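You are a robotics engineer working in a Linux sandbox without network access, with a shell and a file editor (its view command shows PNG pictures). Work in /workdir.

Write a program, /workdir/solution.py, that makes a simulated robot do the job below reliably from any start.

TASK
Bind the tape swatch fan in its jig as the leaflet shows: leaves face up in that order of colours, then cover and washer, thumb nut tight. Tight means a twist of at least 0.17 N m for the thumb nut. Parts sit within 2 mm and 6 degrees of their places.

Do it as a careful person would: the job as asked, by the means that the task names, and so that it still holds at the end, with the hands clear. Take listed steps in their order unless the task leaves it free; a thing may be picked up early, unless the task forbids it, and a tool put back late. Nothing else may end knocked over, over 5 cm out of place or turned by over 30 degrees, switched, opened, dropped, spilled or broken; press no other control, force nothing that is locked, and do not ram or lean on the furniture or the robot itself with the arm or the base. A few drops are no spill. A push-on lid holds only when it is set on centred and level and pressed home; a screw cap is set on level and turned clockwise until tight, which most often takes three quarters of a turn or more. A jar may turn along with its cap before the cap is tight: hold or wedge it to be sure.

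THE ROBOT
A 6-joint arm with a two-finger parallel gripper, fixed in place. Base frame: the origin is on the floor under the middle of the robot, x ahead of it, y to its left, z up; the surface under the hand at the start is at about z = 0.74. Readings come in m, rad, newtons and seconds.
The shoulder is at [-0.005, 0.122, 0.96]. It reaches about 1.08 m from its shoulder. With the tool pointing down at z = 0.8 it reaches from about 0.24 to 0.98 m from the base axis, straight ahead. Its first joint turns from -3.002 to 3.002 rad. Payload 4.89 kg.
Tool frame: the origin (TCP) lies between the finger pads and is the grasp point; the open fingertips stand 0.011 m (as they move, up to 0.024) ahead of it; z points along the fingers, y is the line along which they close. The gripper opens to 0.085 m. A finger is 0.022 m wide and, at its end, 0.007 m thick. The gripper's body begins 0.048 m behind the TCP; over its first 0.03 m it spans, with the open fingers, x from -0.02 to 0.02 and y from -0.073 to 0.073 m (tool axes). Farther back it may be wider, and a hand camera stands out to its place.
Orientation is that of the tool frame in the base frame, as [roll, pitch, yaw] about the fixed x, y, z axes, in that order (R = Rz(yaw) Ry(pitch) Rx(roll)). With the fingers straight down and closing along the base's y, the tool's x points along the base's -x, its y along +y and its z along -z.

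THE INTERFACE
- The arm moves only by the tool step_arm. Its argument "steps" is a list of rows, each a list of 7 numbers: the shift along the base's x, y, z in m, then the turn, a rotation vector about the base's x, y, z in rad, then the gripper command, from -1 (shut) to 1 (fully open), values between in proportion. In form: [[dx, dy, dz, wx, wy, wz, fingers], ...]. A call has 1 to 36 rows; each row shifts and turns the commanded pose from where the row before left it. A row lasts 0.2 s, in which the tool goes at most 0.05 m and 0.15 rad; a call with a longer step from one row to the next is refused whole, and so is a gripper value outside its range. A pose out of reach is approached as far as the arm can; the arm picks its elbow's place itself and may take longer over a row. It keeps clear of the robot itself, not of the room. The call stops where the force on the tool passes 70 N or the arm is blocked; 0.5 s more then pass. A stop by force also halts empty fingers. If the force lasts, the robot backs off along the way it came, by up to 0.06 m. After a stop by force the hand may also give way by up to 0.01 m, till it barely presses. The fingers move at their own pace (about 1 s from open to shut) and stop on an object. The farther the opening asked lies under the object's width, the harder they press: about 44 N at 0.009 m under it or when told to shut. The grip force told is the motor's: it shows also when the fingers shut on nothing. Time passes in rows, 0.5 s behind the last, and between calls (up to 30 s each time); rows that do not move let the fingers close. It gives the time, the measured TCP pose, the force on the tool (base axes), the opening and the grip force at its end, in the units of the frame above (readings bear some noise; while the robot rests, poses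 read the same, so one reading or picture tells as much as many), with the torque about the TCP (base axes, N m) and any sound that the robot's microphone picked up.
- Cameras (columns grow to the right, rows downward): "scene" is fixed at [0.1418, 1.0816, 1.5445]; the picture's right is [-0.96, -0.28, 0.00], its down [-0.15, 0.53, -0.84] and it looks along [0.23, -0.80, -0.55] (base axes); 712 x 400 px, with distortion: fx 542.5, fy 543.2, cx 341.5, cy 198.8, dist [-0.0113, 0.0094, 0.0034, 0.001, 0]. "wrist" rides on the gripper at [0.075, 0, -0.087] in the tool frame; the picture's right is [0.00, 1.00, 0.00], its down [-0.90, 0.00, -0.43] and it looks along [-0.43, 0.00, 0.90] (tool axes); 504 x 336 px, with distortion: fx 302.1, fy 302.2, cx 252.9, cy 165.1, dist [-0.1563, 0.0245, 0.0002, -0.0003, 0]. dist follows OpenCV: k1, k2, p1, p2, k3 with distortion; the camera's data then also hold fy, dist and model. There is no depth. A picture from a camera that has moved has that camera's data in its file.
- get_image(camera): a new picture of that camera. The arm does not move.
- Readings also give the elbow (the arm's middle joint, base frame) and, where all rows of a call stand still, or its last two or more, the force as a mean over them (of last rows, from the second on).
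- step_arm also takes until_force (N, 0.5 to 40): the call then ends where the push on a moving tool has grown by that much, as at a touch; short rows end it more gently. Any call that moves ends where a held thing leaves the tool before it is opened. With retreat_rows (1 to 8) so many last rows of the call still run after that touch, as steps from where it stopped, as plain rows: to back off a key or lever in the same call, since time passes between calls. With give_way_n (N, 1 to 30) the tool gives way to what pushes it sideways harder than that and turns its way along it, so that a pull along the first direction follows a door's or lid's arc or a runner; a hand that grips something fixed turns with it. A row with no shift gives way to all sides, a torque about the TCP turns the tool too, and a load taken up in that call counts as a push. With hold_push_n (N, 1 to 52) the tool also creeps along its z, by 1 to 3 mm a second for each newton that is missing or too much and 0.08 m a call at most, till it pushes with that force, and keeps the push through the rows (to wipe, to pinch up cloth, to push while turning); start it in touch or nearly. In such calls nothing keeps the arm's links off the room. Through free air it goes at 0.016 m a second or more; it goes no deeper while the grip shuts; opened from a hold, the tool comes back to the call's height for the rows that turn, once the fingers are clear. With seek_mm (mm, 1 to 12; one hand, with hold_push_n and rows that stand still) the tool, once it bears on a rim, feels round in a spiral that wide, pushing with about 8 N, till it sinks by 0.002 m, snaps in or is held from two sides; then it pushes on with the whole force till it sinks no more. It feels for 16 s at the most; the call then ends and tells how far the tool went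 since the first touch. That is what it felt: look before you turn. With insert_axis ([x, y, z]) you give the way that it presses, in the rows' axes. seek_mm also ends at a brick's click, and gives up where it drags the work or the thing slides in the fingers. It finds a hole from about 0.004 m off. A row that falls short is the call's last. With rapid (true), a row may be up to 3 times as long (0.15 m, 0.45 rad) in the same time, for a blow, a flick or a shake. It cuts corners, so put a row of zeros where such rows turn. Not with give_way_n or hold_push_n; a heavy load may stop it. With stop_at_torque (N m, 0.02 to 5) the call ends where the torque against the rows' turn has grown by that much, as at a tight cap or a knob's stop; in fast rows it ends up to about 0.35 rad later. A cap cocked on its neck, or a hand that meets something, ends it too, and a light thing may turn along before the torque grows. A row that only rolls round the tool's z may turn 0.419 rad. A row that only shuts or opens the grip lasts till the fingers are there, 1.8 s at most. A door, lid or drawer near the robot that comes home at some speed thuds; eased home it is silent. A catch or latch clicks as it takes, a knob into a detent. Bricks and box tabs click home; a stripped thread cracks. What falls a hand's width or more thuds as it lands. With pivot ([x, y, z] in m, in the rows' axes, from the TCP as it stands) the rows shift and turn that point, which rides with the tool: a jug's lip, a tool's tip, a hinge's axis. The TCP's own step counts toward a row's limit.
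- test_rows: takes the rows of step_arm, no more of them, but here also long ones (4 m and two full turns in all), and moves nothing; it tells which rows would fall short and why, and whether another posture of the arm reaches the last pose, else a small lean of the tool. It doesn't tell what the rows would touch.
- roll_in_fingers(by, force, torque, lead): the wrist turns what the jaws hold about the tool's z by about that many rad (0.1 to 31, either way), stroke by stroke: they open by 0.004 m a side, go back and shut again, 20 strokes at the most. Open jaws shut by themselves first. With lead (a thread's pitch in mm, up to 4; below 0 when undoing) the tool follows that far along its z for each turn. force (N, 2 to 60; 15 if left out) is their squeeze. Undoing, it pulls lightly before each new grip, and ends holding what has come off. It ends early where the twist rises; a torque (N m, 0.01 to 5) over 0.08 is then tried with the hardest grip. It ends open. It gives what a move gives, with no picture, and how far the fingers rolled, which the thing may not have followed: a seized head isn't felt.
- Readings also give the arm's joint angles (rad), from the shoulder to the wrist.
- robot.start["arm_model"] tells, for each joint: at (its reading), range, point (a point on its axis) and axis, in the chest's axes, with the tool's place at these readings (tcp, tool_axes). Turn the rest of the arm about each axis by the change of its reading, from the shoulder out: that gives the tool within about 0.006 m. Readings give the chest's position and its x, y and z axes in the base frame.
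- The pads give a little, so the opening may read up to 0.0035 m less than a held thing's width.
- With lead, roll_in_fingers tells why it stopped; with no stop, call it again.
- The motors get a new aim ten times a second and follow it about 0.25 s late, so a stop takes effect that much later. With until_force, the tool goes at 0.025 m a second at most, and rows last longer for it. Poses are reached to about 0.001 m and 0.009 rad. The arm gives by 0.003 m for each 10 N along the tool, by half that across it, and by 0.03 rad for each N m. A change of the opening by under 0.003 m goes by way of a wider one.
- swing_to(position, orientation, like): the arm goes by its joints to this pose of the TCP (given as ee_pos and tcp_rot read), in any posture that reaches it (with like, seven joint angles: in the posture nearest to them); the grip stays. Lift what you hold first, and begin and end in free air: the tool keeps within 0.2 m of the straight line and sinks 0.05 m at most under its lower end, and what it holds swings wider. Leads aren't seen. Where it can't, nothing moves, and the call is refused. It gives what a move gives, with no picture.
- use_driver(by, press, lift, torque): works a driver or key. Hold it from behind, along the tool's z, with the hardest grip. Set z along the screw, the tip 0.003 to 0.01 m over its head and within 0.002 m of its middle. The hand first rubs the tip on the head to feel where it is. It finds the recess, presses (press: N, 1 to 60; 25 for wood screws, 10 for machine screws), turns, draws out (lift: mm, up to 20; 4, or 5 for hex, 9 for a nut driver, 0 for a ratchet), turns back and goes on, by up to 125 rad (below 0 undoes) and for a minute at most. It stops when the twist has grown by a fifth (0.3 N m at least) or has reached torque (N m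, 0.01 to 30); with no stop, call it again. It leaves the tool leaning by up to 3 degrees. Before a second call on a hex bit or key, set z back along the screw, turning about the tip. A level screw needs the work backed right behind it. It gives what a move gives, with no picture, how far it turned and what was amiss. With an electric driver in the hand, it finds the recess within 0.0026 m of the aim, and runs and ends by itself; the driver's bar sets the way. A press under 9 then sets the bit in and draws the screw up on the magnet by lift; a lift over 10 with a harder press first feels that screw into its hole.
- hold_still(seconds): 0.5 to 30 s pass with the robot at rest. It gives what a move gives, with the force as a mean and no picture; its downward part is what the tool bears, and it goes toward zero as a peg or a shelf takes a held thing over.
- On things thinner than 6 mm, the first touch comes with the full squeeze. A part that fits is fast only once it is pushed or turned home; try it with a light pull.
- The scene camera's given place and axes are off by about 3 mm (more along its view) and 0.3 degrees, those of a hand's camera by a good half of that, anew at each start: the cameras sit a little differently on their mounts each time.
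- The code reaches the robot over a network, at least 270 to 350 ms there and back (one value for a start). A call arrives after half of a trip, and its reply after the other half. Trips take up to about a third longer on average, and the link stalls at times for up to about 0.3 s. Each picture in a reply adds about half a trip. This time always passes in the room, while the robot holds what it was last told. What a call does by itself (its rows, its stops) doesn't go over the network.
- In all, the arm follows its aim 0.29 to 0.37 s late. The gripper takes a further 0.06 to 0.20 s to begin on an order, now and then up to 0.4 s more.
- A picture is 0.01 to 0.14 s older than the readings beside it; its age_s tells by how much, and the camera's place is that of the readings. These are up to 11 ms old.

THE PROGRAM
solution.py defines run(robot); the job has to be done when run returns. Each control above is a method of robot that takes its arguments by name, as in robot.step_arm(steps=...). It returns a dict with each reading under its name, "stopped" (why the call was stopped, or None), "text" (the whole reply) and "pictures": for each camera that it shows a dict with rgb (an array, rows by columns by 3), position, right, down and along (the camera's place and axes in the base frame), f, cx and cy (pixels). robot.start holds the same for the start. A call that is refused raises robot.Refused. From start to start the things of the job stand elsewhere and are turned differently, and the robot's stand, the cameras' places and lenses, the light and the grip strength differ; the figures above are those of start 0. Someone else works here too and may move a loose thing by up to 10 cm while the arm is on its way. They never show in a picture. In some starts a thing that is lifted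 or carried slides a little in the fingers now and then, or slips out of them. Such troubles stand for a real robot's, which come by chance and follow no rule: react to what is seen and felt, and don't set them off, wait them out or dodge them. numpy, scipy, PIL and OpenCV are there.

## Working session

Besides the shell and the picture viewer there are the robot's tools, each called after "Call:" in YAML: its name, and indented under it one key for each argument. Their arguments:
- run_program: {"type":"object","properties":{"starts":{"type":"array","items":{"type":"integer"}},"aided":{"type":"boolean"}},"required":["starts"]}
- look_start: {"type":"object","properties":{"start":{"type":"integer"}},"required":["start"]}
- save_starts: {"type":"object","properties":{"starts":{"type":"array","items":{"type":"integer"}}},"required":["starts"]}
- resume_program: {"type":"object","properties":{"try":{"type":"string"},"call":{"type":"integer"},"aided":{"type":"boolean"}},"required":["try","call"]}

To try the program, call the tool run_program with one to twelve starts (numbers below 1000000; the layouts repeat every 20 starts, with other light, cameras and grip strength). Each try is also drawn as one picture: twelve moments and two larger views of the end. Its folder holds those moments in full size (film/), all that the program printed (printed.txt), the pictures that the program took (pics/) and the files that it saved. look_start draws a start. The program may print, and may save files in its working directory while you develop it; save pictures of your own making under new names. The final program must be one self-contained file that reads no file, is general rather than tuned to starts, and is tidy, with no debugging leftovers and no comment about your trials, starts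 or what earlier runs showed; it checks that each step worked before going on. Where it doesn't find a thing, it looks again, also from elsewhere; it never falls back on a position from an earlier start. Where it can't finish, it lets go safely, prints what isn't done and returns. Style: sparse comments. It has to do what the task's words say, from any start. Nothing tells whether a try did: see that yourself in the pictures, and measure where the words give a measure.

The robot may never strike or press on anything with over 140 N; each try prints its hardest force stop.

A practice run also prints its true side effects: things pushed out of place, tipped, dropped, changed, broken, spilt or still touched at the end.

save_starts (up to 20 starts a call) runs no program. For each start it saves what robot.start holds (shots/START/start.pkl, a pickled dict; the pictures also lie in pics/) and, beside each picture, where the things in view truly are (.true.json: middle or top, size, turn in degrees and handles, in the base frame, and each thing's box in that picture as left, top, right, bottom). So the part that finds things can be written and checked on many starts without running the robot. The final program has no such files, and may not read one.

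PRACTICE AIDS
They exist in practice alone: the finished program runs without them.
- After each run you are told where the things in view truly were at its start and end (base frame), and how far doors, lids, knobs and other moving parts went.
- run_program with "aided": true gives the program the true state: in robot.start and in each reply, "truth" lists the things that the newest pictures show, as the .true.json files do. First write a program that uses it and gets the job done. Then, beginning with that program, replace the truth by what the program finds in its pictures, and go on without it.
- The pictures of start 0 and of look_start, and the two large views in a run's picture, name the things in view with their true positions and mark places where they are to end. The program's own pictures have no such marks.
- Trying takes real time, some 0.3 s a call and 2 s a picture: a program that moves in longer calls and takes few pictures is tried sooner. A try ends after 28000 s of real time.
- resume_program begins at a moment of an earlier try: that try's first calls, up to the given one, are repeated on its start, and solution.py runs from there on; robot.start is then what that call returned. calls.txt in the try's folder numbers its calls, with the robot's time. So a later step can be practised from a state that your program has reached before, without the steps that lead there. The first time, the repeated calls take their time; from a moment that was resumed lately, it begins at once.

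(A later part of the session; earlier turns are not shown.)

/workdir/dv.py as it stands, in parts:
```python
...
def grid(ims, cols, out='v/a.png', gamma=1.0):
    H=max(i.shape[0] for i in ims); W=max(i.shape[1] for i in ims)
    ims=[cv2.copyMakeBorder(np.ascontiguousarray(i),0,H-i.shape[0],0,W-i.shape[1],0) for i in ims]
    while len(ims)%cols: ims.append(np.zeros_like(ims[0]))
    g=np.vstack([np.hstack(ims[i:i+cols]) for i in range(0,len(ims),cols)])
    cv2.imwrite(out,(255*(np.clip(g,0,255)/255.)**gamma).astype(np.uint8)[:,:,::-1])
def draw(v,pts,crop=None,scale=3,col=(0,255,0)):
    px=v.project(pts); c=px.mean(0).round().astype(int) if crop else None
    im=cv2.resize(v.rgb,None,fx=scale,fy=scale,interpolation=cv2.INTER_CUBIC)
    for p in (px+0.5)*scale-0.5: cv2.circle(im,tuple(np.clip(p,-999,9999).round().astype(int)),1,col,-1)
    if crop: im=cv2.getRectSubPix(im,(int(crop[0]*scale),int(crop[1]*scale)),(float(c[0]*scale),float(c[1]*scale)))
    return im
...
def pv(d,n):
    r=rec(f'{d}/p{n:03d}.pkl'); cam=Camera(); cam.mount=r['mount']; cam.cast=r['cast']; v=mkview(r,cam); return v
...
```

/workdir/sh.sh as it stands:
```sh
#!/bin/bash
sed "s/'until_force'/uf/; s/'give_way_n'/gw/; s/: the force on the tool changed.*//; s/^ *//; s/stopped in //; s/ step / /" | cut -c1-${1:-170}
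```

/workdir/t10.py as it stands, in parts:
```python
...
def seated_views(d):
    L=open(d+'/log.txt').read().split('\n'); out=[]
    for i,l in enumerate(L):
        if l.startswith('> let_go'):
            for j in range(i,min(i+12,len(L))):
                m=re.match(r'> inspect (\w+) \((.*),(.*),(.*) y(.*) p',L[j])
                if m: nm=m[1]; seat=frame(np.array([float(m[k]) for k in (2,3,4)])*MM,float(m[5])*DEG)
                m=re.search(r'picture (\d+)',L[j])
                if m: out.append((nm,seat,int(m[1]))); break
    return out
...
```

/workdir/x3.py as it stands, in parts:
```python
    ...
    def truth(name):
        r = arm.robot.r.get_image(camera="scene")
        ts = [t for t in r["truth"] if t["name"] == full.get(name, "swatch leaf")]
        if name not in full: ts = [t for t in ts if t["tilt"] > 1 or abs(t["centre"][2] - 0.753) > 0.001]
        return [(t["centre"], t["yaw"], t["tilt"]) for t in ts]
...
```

Call:
run_program:
  starts: [21,23,24,26]
  aided: true

```text
start 21: the program ran to its end; ended at 610 s after 317 calls; force stops 0; side effects: none; picture: runs/020_start21/film.png
truly, at the start (base frame, m): swatch leaf middle [0.751, -0.406, 0.753], turned -91.0 degrees; swatch leaf middle [0.594, 0.14, 0.753], turned -101.0 degrees; swatch leaf middle [0.824, -0.402, 0.753], turned -87.0 degrees; swatch leaf middle [0.666, 0.128, 0.753], turned -103.0 degrees; swatch leaf middle [0.532, -0.408, 0.753], turned -89.0 degrees; swatch leaf middle [0.738, 0.117, 0.753], turned -99.0 degrees; swatch leaf middle [0.605, -0.404, 0.753], turned -91.0 degrees; swatch leaf middle [0.523, 0.16, 0.753], turned -101.0 degrees; swatch leaf middle [0.678, -0.41, 0.753], turned -87.0 degrees; front cover middle [0.809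, 0.097, 0.754], turned -101.0 degrees; nylon washer middle [0.569, -0.112, 0.763], turned 65.0 degrees; thumb nut middle [0.62, -0.006, 0.746], turned -103.0 degrees; peg block middle [0.556, -0.141, 0.753], turned -115.0 degrees; back board middle [0.708, -0.145, 0.772], turned -90.0 degrees; drying rest middle [0.678, -0.412, 0.746], turned -89.0 degrees
truly, at the end (base frame, m): swatch leaf middle [0.649, -0.214, 0.746], turned -90.0 degrees; swatch leaf middle [0.594, 0.14, 0.753], turned -101.0 degrees; swatch leaf middle [0.824, -0.402, 0.753], turned -87.0 degrees; swatch leaf middle [0.666, 0.128, 0.753], turned -103.0 degrees; swatch leaf middle [0.532, -0.408, 0.753], turned -89.0 degrees; swatch leaf middle [0.738, 0.117, 0.753], turned -99.0 degrees; swatch leaf middle [0.605, -0.404, 0.753], turned -91.0 degrees; swatch leaf middle [0.523, 0.16, 0.753], turned -101.0 degrees; swatch leaf middle [0.678, -0.41, 0.753], turned -87.0 degrees; front cover middle [0.809, 0.097, 0.754], turned -101.0 degrees; nylon washer middle [0.631, -0.121, 0.741], turned -101.0 degrees; thumb nut middle [0.607, -0.119, 0.746], turned -74.0 degrees; back board middle [0.708, -0.145, 0.772], turned -90.0 degrees; peg block middle [0.556, -0.14, 0.753], turned -115.0 degrees; drying rest middle [0.678, -0.412, 0.746], turned -89.0 degrees; leaflet middle [0.978, -0.142, 0.873], turned -89.0 degrees
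setback the nut slipped out of the fingers
setback the nut slipped out of the fingers
dropped nut [0.61 0.01] -> [([0.603, 0.013, 0.746], -104.0, 0)]
dropped nut [ 0.67 -0.12] -> [([0.607, -0.119, 0.746], -74.0, 180)]
setback the fingers found no room around the nut
dropped washer [ 0.66 -0.11] -> [([0.631, -0.121, 0.741], -101.0, 0)]
setback the fingers found no room around the washer
setback the fingers found no room around the washer
setback the fingers found no room around the washer
setback the fingers found no room around the washer
dropped red [ 0.65 -0.21] -> [([0.649, -0.214, 0.746], -90.0, 12)]
setback the fingers found no room around the red
setback the fingers found no room around the red
setback the fingers found no room around the red
setback the fingers found no room around the red
The swatch fan is bound.
clock 609.4 real 627 calls 313 pictures 44

start 23: the program ran to its end; ended at 504 s after 274 calls; force stops 0; side effects: none; picture: runs/020_start23/film.png
truly, at the start (base frame, m): swatch leaf middle [0.592, -0.375, 0.753], turned -93.0 degrees; swatch leaf middle [0.449, 0.122, 0.753], turned -94.0 degrees; swatch leaf middle [0.665, -0.373, 0.753], turned -89.0 degrees; swatch leaf middle [0.522, 0.12, 0.753], turned -96.0 degrees; swatch leaf middle [0.373, -0.37, 0.753], turned -91.0 degrees; swatch leaf middle [0.595, 0.118, 0.753], turned -92.0 degrees; swatch leaf middle [0.446, -0.369, 0.753], turned -93.0 degrees; swatch leaf middle [0.376, 0.133, 0.753], turned -94.0 degrees; swatch leaf middle [0.518, -0.376, 0.753], turned -89.0 degrees; front cover middle [0.667, 0.107, 0.754], turned -94.0 degrees; nylon washer middle [0.44, -0.092, 0.763], turned 53.0 degrees; thumb nut middle [0.367, -0.233, 0.746],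 turned 143.0 degrees; drying rest middle [0.518, -0.378, 0.746], turned -91.0 degrees; back board middle [0.558, -0.145, 0.772], turned -90.0 degrees; peg block middle [0.421, -0.118, 0.753], turned -127.0 degrees
truly, at the end (base frame, m): swatch leaf middle [0.49, -0.131, 0.749], turned -91.0 degrees; swatch leaf middle [0.449, 0.122, 0.753], turned -94.0 degrees; swatch leaf middle [0.522, 0.12, 0.753], turned -96.0 degrees; swatch leaf middle [0.373, -0.37, 0.753], turned -91.0 degrees; swatch leaf middle [0.595, 0.118, 0.753], turned -92.0 degrees; swatch leaf middle [0.446, -0.369, 0.753], turned -93.0 degrees; swatch leaf middle [0.376, 0.133, 0.753], turned -94.0 degrees; swatch leaf middle [0.518, -0.376, 0.753], turned -89.0 degrees; front cover middle [0.667, 0.107, 0.754], turned -94.0 degrees; nylon washer middle [0.539, -0.277, 0.741], turned 61.0 degrees; thumb nut middle [0.462, -0.181, 0.746], turned -164.0 degrees; back board middle [0.558, -0.145, 0.772], turned -90.0 degrees; peg block middle [0.421, -0.118, 0.753], turned -127.0 degrees; drying rest middle [0.521, 0.115, 0.746], turned -94.0 degrees; drying rest middle [0.518, -0.378, 0.746], turned -91.0 degrees; leaflet middle [0.823, -0.186, 0.873], turned -93.0 degrees
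dropped nut [0.49 0.01] -> [([0.492, 0.004, 0.746], 131.0, 0)]
dropped nut [ 0.48 -0.23] -> [([0.479, -0.233, 0.746], 151.0, 0)]
dropped nut [ 0.53 -0.2 ] -> [([0.533, -0.197, 0.792], 153.0, 25)]
setback the nut sits badly in the fingers
dropped nut [ 0.53 -0.17] -> [([0.462, -0.181, 0.746], -164.0, 0)]
dropped washer [ 0.56 -0.23] -> [([0.557, -0.276, 0.741], 62.0, 0)]
setback the fingers missed the washer
setback the fingers missed the washer
setback the fingers missed the washer
setback the fingers missed the washer
dropped red [ 0.46 -0.02] -> [([0.458, -0.016, 0.755], -89.0, 1)]
dropped red [ 0.48 -0.14] -> [([0.49, -0.131, 0.749], -91.0, 18)]
setback the fingers found no room around the red
setback the fingers found no room around the red
setback the fingers found no room around the red
The swatch fan is bound.
clock 503.4 real 575 calls 267 pictures 47

start 24: the program ran to its end; ended at 655 s after 317 calls; force stops 0; side effects: none; picture: runs/020_start24/film.png
truly, at the start (base frame, m): swatch leaf middle [0.725, -0.405, 0.753], turned -94.0 degrees; swatch leaf middle [0.595, 0.097, 0.753], turned -102.0 degrees; swatch leaf middle [0.798, -0.405, 0.753], turned -90.0 degrees; swatch leaf middle [0.667, 0.085, 0.753], turned -104.0 degrees; swatch leaf middle [0.506, -0.398, 0.753], turned -92.0 degrees; swatch leaf middle [0.74, 0.073, 0.753], turned -100.0 degrees; swatch leaf middle [0.579, -0.397, 0.753], turned -94.0 degrees; swatch leaf middle [0.525, 0.118, 0.753], turned -102.0 degrees; swatch leaf middle [0.652, -0.406, 0.753], turned -90.0 degrees; front cover middle [0.81, 0.053, 0.754], turned -102.0 degrees; nylon washer middle [0.619, -0.106, 0.763], turned 88.0 degrees; thumb nut middle [0.532, -0.179, 0.746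], turned -108.0 degrees; drying rest middle [0.666, 0.08, 0.746], turned -102.0 degrees; peg block middle [0.618, -0.138, 0.753], turned -92.0 degrees; back board middle [0.708, -0.195, 0.772], turned -90.0 degrees
truly, at the end (base frame, m): swatch leaf middle [0.661, -0.205, 0.751], turned -95.0 degrees; swatch leaf middle [0.595, 0.097, 0.753], turned -102.0 degrees; swatch leaf middle [0.798, -0.405, 0.753], turned -90.0 degrees; swatch leaf middle [0.667, 0.085, 0.753], turned -104.0 degrees; swatch leaf middle [0.506, -0.398, 0.753], turned -92.0 degrees; swatch leaf middle [0.74, 0.073, 0.753], turned -100.0 degrees; swatch leaf middle [0.579, -0.397, 0.753], turned -94.0 degrees; swatch leaf middle [0.525, 0.118, 0.753], turned -102.0 degrees; swatch leaf middle [0.652, -0.406, 0.753], turned -90.0 degrees; front cover middle [0.81, 0.053, 0.754], turned -102.0 degrees; thumb nut middle [0.707, -0.192, 0.767], turned 0.0 degrees; back board middle [0.708, -0.195, 0.772], turned -90.0 degrees; peg block middle [0.618, -0.138, 0.753], turned -93.0 degrees; drying rest middle [0.652, -0.408, 0.746], turned -92.0 degrees; drying rest middle [0.666, 0.08, 0.746], turned -102.0 degrees; leaflet middle [0.97, -0.162, 0.873], turned -92.0 degrees
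dropped nut [ 0.66 -0.26] -> [([0.617, -0.256, 0.746], -86.0, 180)]
dropped nut [ 0.6  -0.15] -> [([0.605, -0.149, 0.758], -80.0, 180)]
dropped nut [ 0.63 -0.26] -> [([0.629, -0.257, 0.746], -61.0, 180)]
dropped nut [ 0.62 -0.16] -> [([0.656, -0.134, 0.753], 88.0, 90)]
setback the nut sits badly in the fingers
dropped washer [ 0.69 -0.2 ] -> [([0.653, -0.183, 0.741], 64.0, 180)]
setback the fingers found no room around the washer
setback the fingers found no room around the washer
setback the fingers found no room around the washer
setback the fingers found no room around the washer
dropped red [ 0.67 -0.23] -> [([0.659, -0.228, 0.751], -97.0, 17)]
setback the fingers found no room around the red
setback the fingers missed the red
dropped red [ 0.66 -0.2 ] -> [([0.66, -0.204, 0.751], -95.0, 19)]
setback the fingers found no room around the red
The swatch fan is bound.
clock 654.7 real 685 calls 310 pictures 59

start 26: the program ran to its end; ended at 583 s after 287 calls; force stops 0; side effects: none; picture: runs/020_start26/film.png
truly, at the start (base frame, m): swatch leaf middle [0.591, -0.392, 0.753], turned -91.0 degrees; swatch leaf middle [0.447, 0.103, 0.753], turned -77.0 degrees; swatch leaf middle [0.664, -0.387, 0.753], turned -87.0 degrees; swatch leaf middle [0.517, 0.122, 0.753], turned -79.0 degrees; swatch leaf middle [0.372, -0.397, 0.753], turned -89.0 degrees; swatch leaf middle [0.588, 0.141, 0.753], turned -75.0 degrees; swatch leaf middle [0.445, -0.392, 0.753], turned -91.0 degrees; swatch leaf middle [0.374, 0.093, 0.753], turned -77.0 degrees; swatch leaf middle [0.518, -0.397, 0.753], turned -87.0 degrees; front cover middle [0.66, 0.151, 0.754], turned -77.0 degrees; nylon washer middle [0.432, -0.086, 0.763], turned 94.0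 degrees; thumb nut middle [0.372, -0.04, 0.746], turned -142.0 degrees; drying rest middle [0.519, 0.117, 0.746], turned -77.0 degrees; back board middle [0.558, -0.145, 0.772], turned -90.0 degrees; peg block middle [0.434, -0.118, 0.753], turned -86.0 degrees; leaflet middle [0.821, -0.155, 0.873], turned -90.0 degrees
truly, at the end (base frame, m): swatch leaf middle [0.475, -0.171, 0.75], turned -92.0 degrees; swatch leaf middle [0.447, 0.103, 0.753], turned -77.0 degrees; swatch leaf middle [0.664, -0.387, 0.753], turned -87.0 degrees; swatch leaf middle [0.517, 0.122, 0.753], turned -79.0 degrees; swatch leaf middle [0.372, -0.397, 0.753], turned -89.0 degrees; swatch leaf middle [0.445, -0.392, 0.753], turned -91.0 degrees; swatch leaf middle [0.374, 0.093, 0.753], turned -77.0 degrees; swatch leaf middle [0.518, -0.397, 0.753], turned -87.0 degrees; nylon washer middle [0.519, -0.212, 0.749], turned 98.0 degrees; thumb nut middle [0.501, -0.083, 0.75], turned 171.0 degrees; peg block middle [0.435, -0.118, 0.753], turned -86.0 degrees; back board middle [0.558, -0.145, 0.772], turned -90.0 degrees; drying rest middle [0.518, -0.399, 0.746], turned -89.0 degrees; drying rest middle [0.519, 0.117, 0.746], turned -77.0 degrees; leaflet middle [0.821, -0.155, 0.873], turned -90.0 degrees
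dropped nut [ 0.48 -0.17] -> [([0.492, -0.163, 0.746], -126.0, 0)]
dropped nut [ 0.55 -0.24] -> [([0.564, -0.241, 0.754], 168.0, 0)]
dropped nut [ 0.46 -0.22] -> [([0.459, -0.221, 0.746], 153.0, 0)]
dropped nut [ 0.46 -0.11] -> [([0.457, -0.112, 0.758], 158.0, 0)]
dropped nut [ 0.49 -0.09] -> [([0.501, -0.083, 0.75], 171.0, 20)]
dropped washer [ 0.52 -0.21] -> [([0.521, -0.214, 0.749], 101.0, 0)]
setback the fingers missed the washer
setback the fingers missed the washer
setback the fingers missed the washer
setback the fingers missed the washer
dropped red [ 0.52 -0.02] -> [([0.524, -0.022, 0.752], -90.0, 9)]
dropped red [ 0.45 -0.17] -> [([0.448, -0.176, 0.755], -90.0, 11)]
dropped red [ 0.47 -0.17] -> [([0.475, -0.171, 0.75], -92.0, 21)]
setback the fingers found no room around the red
setback the fingers found no room around the red
The swatch fan is bound.
clock 582.3 real 616 calls 278 pictures 48
```

```bash
cd /workdir && grep -A24 "dropped washer" runs/020_start23/log.txt | grep -v "picture" | tail -18 | ./sh.sh 140; grep -A24 "dropped washer" runs/020_start26/log.txt | grep -v "picture" | tail -9 | ./sh.sh 140; cat > t9.py <<'E'
from t10 import *
ims=[]
def first_after(d,pat,k=0,j=0):
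    L=open(d+'/log.txt').read(); i=[m.start() for m in re.finditer(pat,L)][k]; return int(re.findall(r'picture (\d+)',L[i:])[j])
for d,k,j in (('runs/020_start24',0,1),('runs/020_start24',1,0),('runs/020_start24',1,2),('runs/020_start24',3,1),('runs/020_start23',0,0),('runs/020_start23',0,2),('runs/020_start24',3,2),('runs/020_start24',3,3)):
    n=first_after(d,'dropped nut',k,j); v=pv(d,n); t=v.truth.get('nut')
    if t: ims.append(cv2.putText(draw(v,np.array([t['centre']]),crop=(70,70),scale=5),f"{n} {t['tilt']}",(4,22),0,0.8,(255,0,0),2))
grid(ims,4,gamma=0.8)
E
python3 t9.py
```

```text
< fit_part view32 washer = [(556.5,-225.3,750.1 y89.9 p-8.0 r1.3), 0.0000] 
< fit_part view32 washer = [(557.4,-275.7,741.3 y0.0 p0.4 r5.1), 1.0000] 
< sightings washer [view32] = [[0.6991, (557.4,-275.7,741.3 y0.0 p0.4 r5.1)]] 
< fit_part view32 washer = [(557.4,-276.7,738.9 y0.0 p0.6 r3.1), 1.0000] 
#125 t253.3 n3  (557.2,-315.3,840.4 y90.0 p0.1 r0.4) F[-0.1, -0.3, 0.9] T[-0.01, -0.01, -0.02] gap85.1  
< fit_part view33 washer = [(557.2,-275.2,740.9 y0.3 p3.7 r6.7), 1.0000] 
#127 t255.4 n3  (508.3,-315.0,839.6 y90.0 p0.1 r0.3) F[0.1, 0.4, 0.5] T[0.03, 0.02, 0.02] gap85.1  
< fit_disc washer 2 [(557.3,-274.7,743.3 y0.3 p5.0 r7.6), 0.9944]
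< inspect = (557.3,-274.7,743.3 y0.3 p5.0 r7.6) 
< locate = (557.3,-274.7,743.3 y0.3 p5.0 r7.6) 
> pick washer (557.3,-274.7,743.3 y0.3 p5.0 r7.6)
> reach_around washer (557.3,-274.7,743.3 y0.3 p5.0 r7.6) (557.2,-274.6,764.4 y90.0 p0.0 r0.0) 0.0360 True
#129 t258.6 n3  (557.2,-273.1,831.8 y89.9 p0.4 r-0.1) F[0.1, -0.6, 1.1] T[0.01, 0.0, -0.04] gap36.7  
#130 t261.6 n11 {uf: 5} (557.4,-275.5,778.0 y90.4 p-0.1 r0.2) F[0.2, -0.3, 0.9] T[-0.01, 0.0, -0.03] gap36.5  
#131 t262.8 n1  (557.4,-275.5,778.1 y90.4 p-0.1 r0.2) F[0.7, 0.5, 0.2] T[0.0, -0.01, 0.01] gap36.5  
#132 t263.9 n1  (557.3,-275.5,778.1 y90.4 p-0.1 r0.2) F[0.0, 0.3, -0.9] T[0.01, 0.06, -0.02] gap36.5  
#133 t265.0 n1  (557.3,-275.5,778.1 y90.4 p-0.1 r0.2) F[0.2, -0.4, -0.1] T[0.01, 0.02, -0.01] gap36.5  
#134 t266.1 n1  (556.7,-274.3,778.1 y90.4 p-0.1 r0.2) F[1.0, -0.7, -0.5] T[-0.01, 0.03, -0.02] gap36.5  
#129 t272.9 n11 {uf: 4} (521.3,-214.6,777.7 y90.1 p-0.2 r-0.3) F[0.2, 0.2, 0.8] T[0.02, 0.01, 0.04] gap35.9 STOP row 8
#130 t274.1 n1  (521.3,-214.4,778.7 y90.1 p-0.2 r-0.3) F[0.5, -0.4, 0.4] T[0.02, 0.01, -0.03] gap35.9  
< reach_around = False 
> reach_around washer (521.0,-214.2,752.4 y-0.1 p-1.3 r6.0) (521.0,-214.1,774.3 y45.0 p0.0 r0.0) 0.0360 True
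#131 t275.7 n3  (521.0,-214.2,831.3 y90.1 p-0.1 r-0.3) F[0.3, -0.6, 0.5] T[-0.01, -0.05, 0.02] gap35.9  
#132 t278.3 n8  (520.6,-214.1,829.7 y45.2 p0.0 r0.2) F[0.5, -0.4, -0.2] T[-0.01, 0.02, -0.03] gap35.9  
#133 t281.2 n9 {uf: 5} (520.2,-214.7,788.4 y44.7 p0.0 r0.3) F[-0.6, 0.4, -0.5] T[0.03, 0.05, -0.02] gap35.9  
#134 t282.4 n1  (520.8,-214.3,787.5 y44.7 p0.0 r0.3) F[-0.8, -0.1, 0.0] T[0.0, -0.03, 0.06] gap35.9  
#135 t285.2 n12 {uf: 4} (521.6,-214.1,777.5 y44.7 p0.0 r0.2) F[0.0, -0.1, 0.2] T[0.02, 0.01, 0.0] gap35.9 STOP row 10
```

View /workdir/v/a.png

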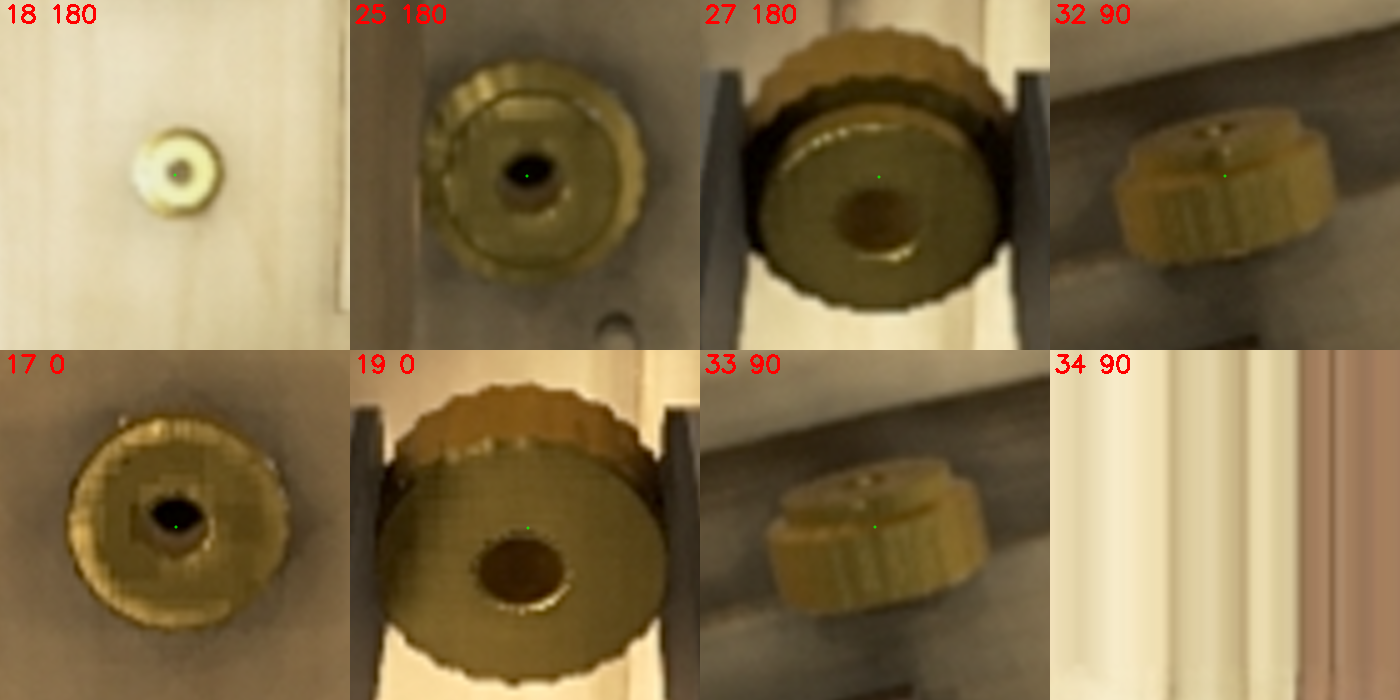

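```bash
cd /workdir && ls && wc -l src/* && cat src/10_head.py && cat mk.sh ex.py x2.py x3.py
```

```text
ba0.py
base.py
base2.py
core.py
dv.py
e1.py
e2.py
e3.py
e4.py
e5.py
ed.py
ex.py
geo.py
m2.npy
m6.npy
mk.sh
mont.py
pics
res.py
runs
sh.sh
shots
show.py
solution.py
src
st.py
start0
t1.py
t10.py
t11.py
t2.py
t3.py
t4.py
t5.py
t6.py
t7.py
t8.py
t9.py
v
x1.py
x2.py
x3.py
  142 src/10_head.py
  505 src/20_view.py
   93 src/30_arm.py
   87 src/40_bench.py
  383 src/50_job.py
  111 src/90_dev.py
 1321 total
"""Binds the tape swatch fan: leaves in the leaflet's order, cover, washer, thumb nut."""
import cv2
import numpy as np
from scipy import ndimage
from scipy.optimize import least_squares, linear_sum_assignment
from scipy.spatial.transform import Rotation

MM = 1e-3
DEG = np.pi / 180
UP = np.array([0.0, 0.0, 1.0])
WORK_AREA = np.array([[0.22, -0.70], [1.02, 0.50]])
TABLE = 0.74
HOVER = TABLE + 0.10
SURVEY_HEIGHT = TABLE + 0.34

# The hand's frame is the tool's with z up, so that a hand pointing down is level.
TOOL_IN_HAND = np.diag([1.0, -1.0, -1.0, 1.0])
SHOULDER = np.array([-0.005, 0.122])
LENS, LENS_AXIS = np.array([0.075, 0, 0.087]), np.array([-0.43, 0, -0.90])
WIDE, PROBE_GAP, FINGER_WIDTH, FINGER_THICKNESS = 85 * MM, 12 * MM, 22 * MM, 7 * MM
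# Spheres (x, y, z, radius) that enclose the fingers, gripper body, camera and wrist.
HAND_SPHERES = np.array([[0, -30, -8, 18], [0, 30, -8, 18], [0, -45, 25, 25], [0, 45, 25, 25],
                         [0, -50, 62, 30], [0, 50, 62, 30], [78, 0, 100, 38], [0, 0, 150, 62],
                         [0, 0, 240, 80]]) * MM

# Part frames have their origin in the middle of the top face; a leaf's x points to its hole.
LEAF_LENGTH, LEAF_WIDTH, LEAF_CORNER = 140 * MM, 45 * MM, 7 * MM
HOLE_X, HOLE_RADIUS = 54.1 * MM, 3.5 * MM
THICKNESS = {"cover": 4 * MM, "washer": 2 * MM, "nut": 12 * MM}
DISC_RADIUS = {"washer": 11 * MM, "nut": 12.2 * MM}
BORE_RADIUS = {"washer": 3.6 * MM, "nut": 3.0 * MM}
GRIP_DEPTH = {"washer": 6 * MM, "nut": 9 * MM}
SEARCH = np.array([[0, 0], [0, 0], [0.8, 0], [-0.8, 0], [0, 0.8], [0, -0.8], [1.5, 0], [-1.5, 0]]) * MM
CHAMFER = {"washer": 0.5 * MM, "nut": 1.5 * MM}
DISC_SLACK = [4 * MM, 4 * MM, 8 * MM, 20 * DEG, 20 * DEG, 1e-4]
THREAD_LENGTH, PITCH_MM, TWIST = 5 * MM, 0.8, 0.24

# The jig's frame lies on the back board's top face, x towards the post.
BOARD_HEIGHT, PLATE_HEIGHT = 14.3 * MM, 8 * MM
POST_HEIGHT, POST_RADIUS = 42.7 * MM, 2.5 * MM
SCREWS = np.array([[x, y, -5.8] for x in (-90, 90) for y in (-35, 35)]) * MM
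PINS = np.array([[-50, y, 35.7] for y in (-26, 26)]) * MM
RAIL_X, RAIL_HEIGHT = 44 * MM, 12 * MM

LEAFLET_WIDTH, LEAFLET_HEIGHT, LEAFLET_DEPTH, LEAFLET_SLOPE = 0.42, 0.265, 0.195, 62 * DEG
FIRST_PANEL, PANEL_PITCH = np.array([0.231, 0.162, 0]), np.array([0.086, 0.081, 0])

# Colours as (log R/G, log B/G) after white balance.
COLOURS = {
    "red": (1.08, -0.08), "orange": (0.68, -0.85), "yellow": (0.21, -1.27),
    "green": (-0.59, -0.69), "teal": (-0.92, 0.0), "blue": (-0.37, 0.66),
    "purple": (0.34, 0.69), "pink": (0.55, 0.17), "brown": (0.38, -0.31),
}
WOOD = np.array([0.22, -0.44])
SHADES = {**COLOURS, "board": (0.35, -0.38), "nut": (0.26, -1.08), "cover": (0, 0), "washer": (0, 0)}


class Unfinished(Exception):
    """The job cannot be carried on."""


class Setback(Exception):
    """A step did not work and may be tried afresh."""


def thickness(name):
    return THICKNESS.get(name, 3 * MM)


def width(name):
    return 2 * DISC_RADIUS[name] if name in DISC_RADIUS else LEAF_WIDTH


def hole_of(name):
    return np.array([0.0 if name in DISC_RADIUS else HOLE_X, 0, -thickness(name) / 2])


def frame(position=(0, 0, 0), yaw=0.0, pitch=0.0, roll=0.0):
    pose = np.eye(4)
    pose[:3, :3] = Rotation.from_euler("xyz", [roll, pitch, yaw]).as_matrix()
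    pose[:3, 3] = position
    return pose


def nudged(pose, change):
    """The pose shifted and turned along its own axes."""
    step = np.eye(4)
    step[:3, :3] = Rotation.from_rotvec(change[3:]).as_matrix()
    step[:3, 3] = change[:3]
    return pose @ step


def raised(pose, height):
    return frame(height * UP) @ pose


def at_height(pose, z):
    return raised(pose, z - pose[2, 3])


def carry(pose, points):
    return np.asarray(points, float) @ pose[:3, :3].T + pose[:3, 3]


def local(pose, points):
    return (np.asarray(points, float) - pose[:3, 3]) @ pose[:3, :3]


def apart(pose, other):
    """The level distance between two poses."""
    return np.linalg.norm(pose[:2, 3] - other[:2, 3])


def heading(pose):
    return np.arctan2(pose[1, 0], pose[0, 0])


def tilt(pose):
    return np.arccos(min(1.0, abs(pose[2, 2])))


def wrap(angle):
    return (angle + np.pi) % (2 * np.pi) - np.pi


def patch(x_range, y_range, step, z=0.0):
    """A grid of points over a rectangle, as rows by columns by 3."""
    x, y = np.meshgrid(np.arange(x_range[0], x_range[1] + step / 2, step),
                       np.arange(y_range[0], y_range[1] + step / 2, step))
    return np.stack([x, y, np.full_like(x, z)], axis=-1)


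def box(x_range, y_range, z_range):
    return np.array([[x, y, z] for x in x_range for y in y_range for z in z_range])


def finger_reach(gap):
    """How far the fingertips stand ahead of the TCP."""
    return np.interp(gap, [0.021, 0.025, 0.045, 0.0575, 0.068, 0.085],
                     [0.024, 0.0237, 0.022, 0.0195, 0.017, 0.011])


#!/bin/bash
cd /workdir; cat src/[1-8]*.py > core.py; if [ "$1" = final ]; then cp core.py solution.py; else cat core.py src/9*.py > solution.py 2>/dev/null; fi; true
import sys,os
os.system('/workdir/mk.sh')
s=open('solution.py').read().replace('#EXTRA',open(sys.argv[1]).read()); open('solution.py','w').write(s)
_do0 = Job.do
def _do(s):
    _do0(s)
    arm, bench = s.arm, s.bench
    around = frame(np.r_[bench.post[:2], bench.stack_top - 12 * MM + finger_reach(width("nut")) + 3 * MM], np.pi / 2)
    s.travel(at_height(around, HOVER), 38 * MM); arm.move(raised(around, 18 * MM)); arm.centre((0, 0, 0), around[:3, 3], 0.5 * MM); arm.lower(around[2, 3], 2 * MM, 4)
    arm.grip(0.0)
    for k in range(45):
        arm._run([np.r_[0, 0, 0, 0, 0, -0.012 if k < 12 else -0.04]] + [np.zeros(6)] * 2)
        _say("TQ", round(np.degrees(heading(arm.hand)), 2), arm.reading["torque"][2], [t["yaw"] for t in arm.reading["truth"] if t["name"] == "thumb nut"], {k: v for k, v in arm.reading.items() if "sound" in k or "heard" in k})
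        if abs(arm.reading["torque"][2]) > 0.8: break
    arm.grip(40 * MM)
Job.do = _do
import os
def _do(s):
    arm, bench = s.arm, s.bench
    s.get_bearings(); rng = np.random.default_rng(int(arm.reading["ee_pos"][0] * 1e5))
    full = {"nut": "thumb nut", "washer": "nylon washer"}
    def truth(name):
        r = arm.robot.r.get_image(camera="scene")
        ts = [t for t in r["truth"] if t["name"] == full.get(name, "swatch leaf")]
        if name not in full: ts = [t for t in ts if t["tilt"] > 1 or abs(t["centre"][2] - 0.753) > 0.001]
        return [(t["centre"], t["yaw"], t["tilt"]) for t in ts]
    for name in ("nut", "washer", "red"):
        for k in range(5):
            try:
                if s.held: s.set_down()
                pose = s.locate(name)
                s.pick(name, pose)
                s.travel(s.hand_for(raised(bench.seat(name), 0.065)) @ frame((0, 0.06, 0))); s.measure_held()
                goal = frame([bench.jig[0, 3] + rng.uniform(-0.12, 0.0), bench.jig[1, 3] + rng.uniform(-0.1, 0.15), HOVER - 0.005], np.pi / 2)
                s.travel(goal); arm.grip(width(name) + 10 * MM); arm.move(arm.hand, rest=10)
                x, y, _ = carry(arm.hand, s.in_hand[:3, 3]); bench.places[name], s.held = frame((x, y, TABLE + 10 * MM), heading(arm.hand)), None
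                print("dropped", name, np.round([x, y], 3), "->", truth(name))
            except Setback as e: print("setback", e)
            except Unfinished as e: print("LOST", e); break
Job.do = _do
```

```bash
cd /workdir && cat src/30_arm.py src/40_bench.py
```

```text
class Arm:
    """Moves the hand by poses and keeps the newest readings."""

    def __init__(self, robot):
        self.robot, self.reading = robot, robot.start
        self.camera = Camera()
        self.opening = WIDE

    @property
    def hand(self):
        return frame(self.reading["ee_pos"], *self.reading["tcp_rot"][::-1]) @ TOOL_IN_HAND

    @property
    def gap(self):
        return self.reading["finger_gap"]

    def look(self):
        picture = self.robot.get_image(camera="wrist")["pictures"]["wrist"]
        return View(picture, self.camera, self.hand @ TOOL_IN_HAND, self.gap)

    @staticmethod
    def _bearing(pose):
        x, y = carry(pose, 0.25 * UP)[:2] - SHOULDER
        return np.arctan2(y, x)

    def _coordinates(self, pose, near=None):
        """Position, yaw, pitch and roll, with the yaw counted within the wrist's range."""
        roll, pitch, yaw = Rotation.from_matrix(pose[:3, :3]).as_euler("xyz")
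        if near is not None:
            return np.r_[pose[:3, 3], near + wrap(yaw - near), pitch, roll]
        middle = self._bearing(pose) + np.pi
        return np.r_[pose[:3, 3], middle + np.clip(wrap(yaw - middle), -3.0, 3.0), pitch, roll]

    def _run(self, rows, **options):
        grip = min(1.0, 2 * self.opening / WIDE - 1)
        for first in range(0, len(rows), 36):
            steps = [[*map(float, row), float(grip)] for row in rows[first:first + 36]]
            self.reading = self.robot.step_arm(steps=steps, **options)
            if self.reading["stopped"]:
                return False
        return True

    def move(self, *poses, stride=45 * MM, rest=0, **options):
        """Goes through the poses, stride a row. Tells whether it got through without a stop."""
        joints, last = self.reading["joint angles"], self.hand
        here, rows = self._coordinates(last, joints[0] + np.pi - joints[-1]), []
        for pose in poses:
            there = self._coordinates(pose)
            count = max(np.linalg.norm(there[:3] - here[:3]) / stride, np.linalg.norm(there[3:] - here[3:]) / 0.13)
            for values in np.linspace(here, there, int(count) + 2)[1:]:
                step = frame(values[:3], *values[3:])
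                turn = Rotation.from_matrix(step[:3, :3] @ last[:3, :3].T).as_rotvec()
                rows.append(np.r_[step[:3, 3] - last[:3, 3], turn])
                last = step
            here = there
        return self._run(rows + [np.zeros(6)] * rest, **options)

    def centre(self, point, target, tolerance):
        """Shifts the hand level till its point is over the target. Short steps allow for the joints' play."""
        for _ in range(6):
            miss = (target - carry(self.hand, point)) * [1, 1, 0]
            if np.linalg.norm(miss) < tolerance:
                return
            self._run([np.r_[miss - 0.4 * np.clip(miss, -1 * MM, 1 * MM), 0, 0, 0]])

    def lower(self, z, stride, force, **options):
        """Goes straight down to the height z. Tells whether it got there without a touch."""
        return self.move(at_height(self.hand, z), stride=stride, until_force=force, **options)

    def jiggle(self, sink):
        """Sinks that far while swaying to and fro along four lines."""
        phase = np.arange(25) * 2 * np.pi / 6
        sway = 1.5 * MM * np.sin(phase)
        path = np.column_stack([sway * np.cos(phase / 8), sway * np.sin(phase / 8), -sink * np.minimum(1, phase / np.pi)])
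        self._run(list(np.pad(np.diff(path, axis=0), ((0, 0), (0, 3)))))

    def seek(self):
        """Feels round for the hole, pushing gently."""
        self._run([np.zeros(6)] * 4, hold_push_n=8, seek_mm=3)

    def rise(self, z):
        if self.hand[2, 3] < z - 1 * MM:
            self.move(at_height(self.hand, z), stride=20 * MM)

    def grip(self, opening):
        self.opening = opening
        self._run([np.zeros(6)])

    def roll(self, **options):
        self.reading = self.robot.roll_in_fingers(**options)
        self.opening = self.gap


class Bench:
    """Where things are, as last seen, and what room they leave for the hand."""

    def __init__(self):
        self.jig = self.post = self.leaflet = None
        self.places, self.racked = {}, {}
        self.stack = []

    @property
    def stack_top(self):
        return self.jig[2, 3] + sum(map(thickness, self.stack))

    def seat(self, name):
        """The pose that the part is to have on top of the stack."""
        x, y = self.post[:2] - carry(self.jig, PINS.mean(axis=0))[:2]
        axis = frame([*self.post[:2], self.stack_top + thickness(name)], np.arctan2(y, x))
        return axis if name in DISC_RADIUS else axis @ frame((-HOLE_X, 0, 0))

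    def floor(self, points, without=None):
        """The height of whatever is known to stand at the points."""
        blocks = [(at_height(self.jig, TABLE + PLATE_HEIGHT), 98 * MM, 43 * MM), (self.jig, 79 * MM, 31 * MM),
                  (at_height(self.jig, self.stack_top), LEAF_LENGTH / 2, LEAF_WIDTH / 2),
                  (frame(self.post), POST_RADIUS, POST_RADIUS)]
        blocks += [(self.jig @ frame(pin), POST_RADIUS, POST_RADIUS) for pin in PINS]
        blocks += [(at_height(pose @ frame((side * RAIL_X, 0, 0)), TABLE + RAIL_HEIGHT), 14 * MM, 38 * MM)
                   for pose in self.racked.values() for side in (-1, 1)]
        blocks += [(pose, DISC_RADIUS.get(name, LEAF_LENGTH / 2), width(name) / 2)
                   for name, pose in self.places.items() if name != without and name not in self.stack]
        height = np.full(points.shape[:-1], TABLE)
        for pose, half_x, half_y in blocks:
            x, y, _ = np.moveaxis(local(frame(pose[:3, 3], heading(pose)), points), -1, 0)
            height = np.maximum(height, in_box(x, y, half_x, half_y) * pose[2, 3])
        return height

    def from_leaflet(self, points):
        """At least how far the points are from the standing leaflet."""
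        x, y, z = np.moveaxis(local(self.leaflet, points), -1, 0)
        before = z * np.cos(LEAFLET_SLOPE) - x * np.sin(LEAFLET_SLOPE)
        return np.max([before, -x, np.abs(y) - LEAFLET_WIDTH / 2, z - LEAFLET_HEIGHT, x - LEAFLET_DEPTH], axis=0)

    def clearance(self, hand):
        return np.min(self.from_leaflet(carry(hand, HAND_SPHERES[:, :3])) - HAND_SPHERES[:, 3])

    def shows(self, view, pose):
        """Whether the view sees that place itself, and not the leaflet's pictures before it."""
        return self.from_leaflet(np.linspace(pose[:3, 3], view.pose[:3, 3], 80)).min() > 0

    def route(self, start, end):
        """Poses that lead from start to end without brushing the leaflet."""
        def before_leaflet(pose):
            back = max(0.0, local(self.leaflet, pose[:3, 3])[0] + 0.13)
            return frame(-back * self.leaflet[:3, 0]) @ pose

        height = max(start[2, 3], end[2, 3])
        line = np.linspace(start[:3, 3], end[:3, 3], 30)
        lifted = [at_height(start, height)] if height > start[2, 3] + 0.02 else []
        if self.leaflet is None or self.from_leaflet(line).min() > 0.10:
            return [end] if start[2, 3] > HOVER - 0.02 else lifted + [end]
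        return [before_leaflet(start), before_leaflet(end), end]

    def grasps(self, name, pose):
        """Ways to take the part, best first: the hand's pose when shut, its opening, and if room is scant."""
        half, ways = width(name) / 2, []
        if name in DISC_RADIUS:
            middle = carry(pose, -thickness(name) / 2 * UP)
            lean = pose[:3, 2] * (tilt(pose) > 15 * DEG)
            centres = [frame(middle + thickness(name) / 2 * UP, yaw) for yaw in np.arange(30, 331, 15) * DEG]
            centres = [(centre, 0.3 * MM * abs(wrap(heading(centre) - heading(self.jig)))
                        + 30 * MM * abs(lean @ centre[:3, 1])) for centre in centres]
        else:
            level = pose if tilt(pose) > 5 * DEG else frame(pose[:3, 3], heading(pose))
            centres = [(level @ frame((x, 0, 0)), abs(x) / 40) for x in np.arange(-24, 25, 6) * MM]
        wanted = GRIP_DEPTH.get(name, thickness(name) + 3.5 * MM)
        least, ample = min(wanted, thickness(name)), min(wanted, thickness(name) + 2 * MM)
        for centre, penalty in centres:
            for spare in (7 * MM, 4 * MM):
                swept = np.concatenate([patch((-FINGER_WIDTH / 2 - 2 * MM, FINGER_WIDTH / 2 + 2 * MM), band, 1 * MM)
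                                        for side in (-1, 1) for band in
                                        [sorted([side * (half + 1 * MM), side * (half + spare + FINGER_THICKNESS + 2 * MM)])]])
                swept = carry(centre, swept)
                depth = min(wanted, np.min(swept[..., 2] - self.floor(swept, name)) - 0.5 * MM)
                hand = centre @ frame((finger_reach(2 * half) - max(depth, least)) * UP)
                cost = penalty - depth + (7 * MM - spare) / 3 + max(0.0, 10 * MM - self.clearance(hand))
                ways.append((cost, hand, 2 * (half + spare), depth < ample))
        return [way[1:] for way in sorted(ways, key=lambda way: way[0])]
```

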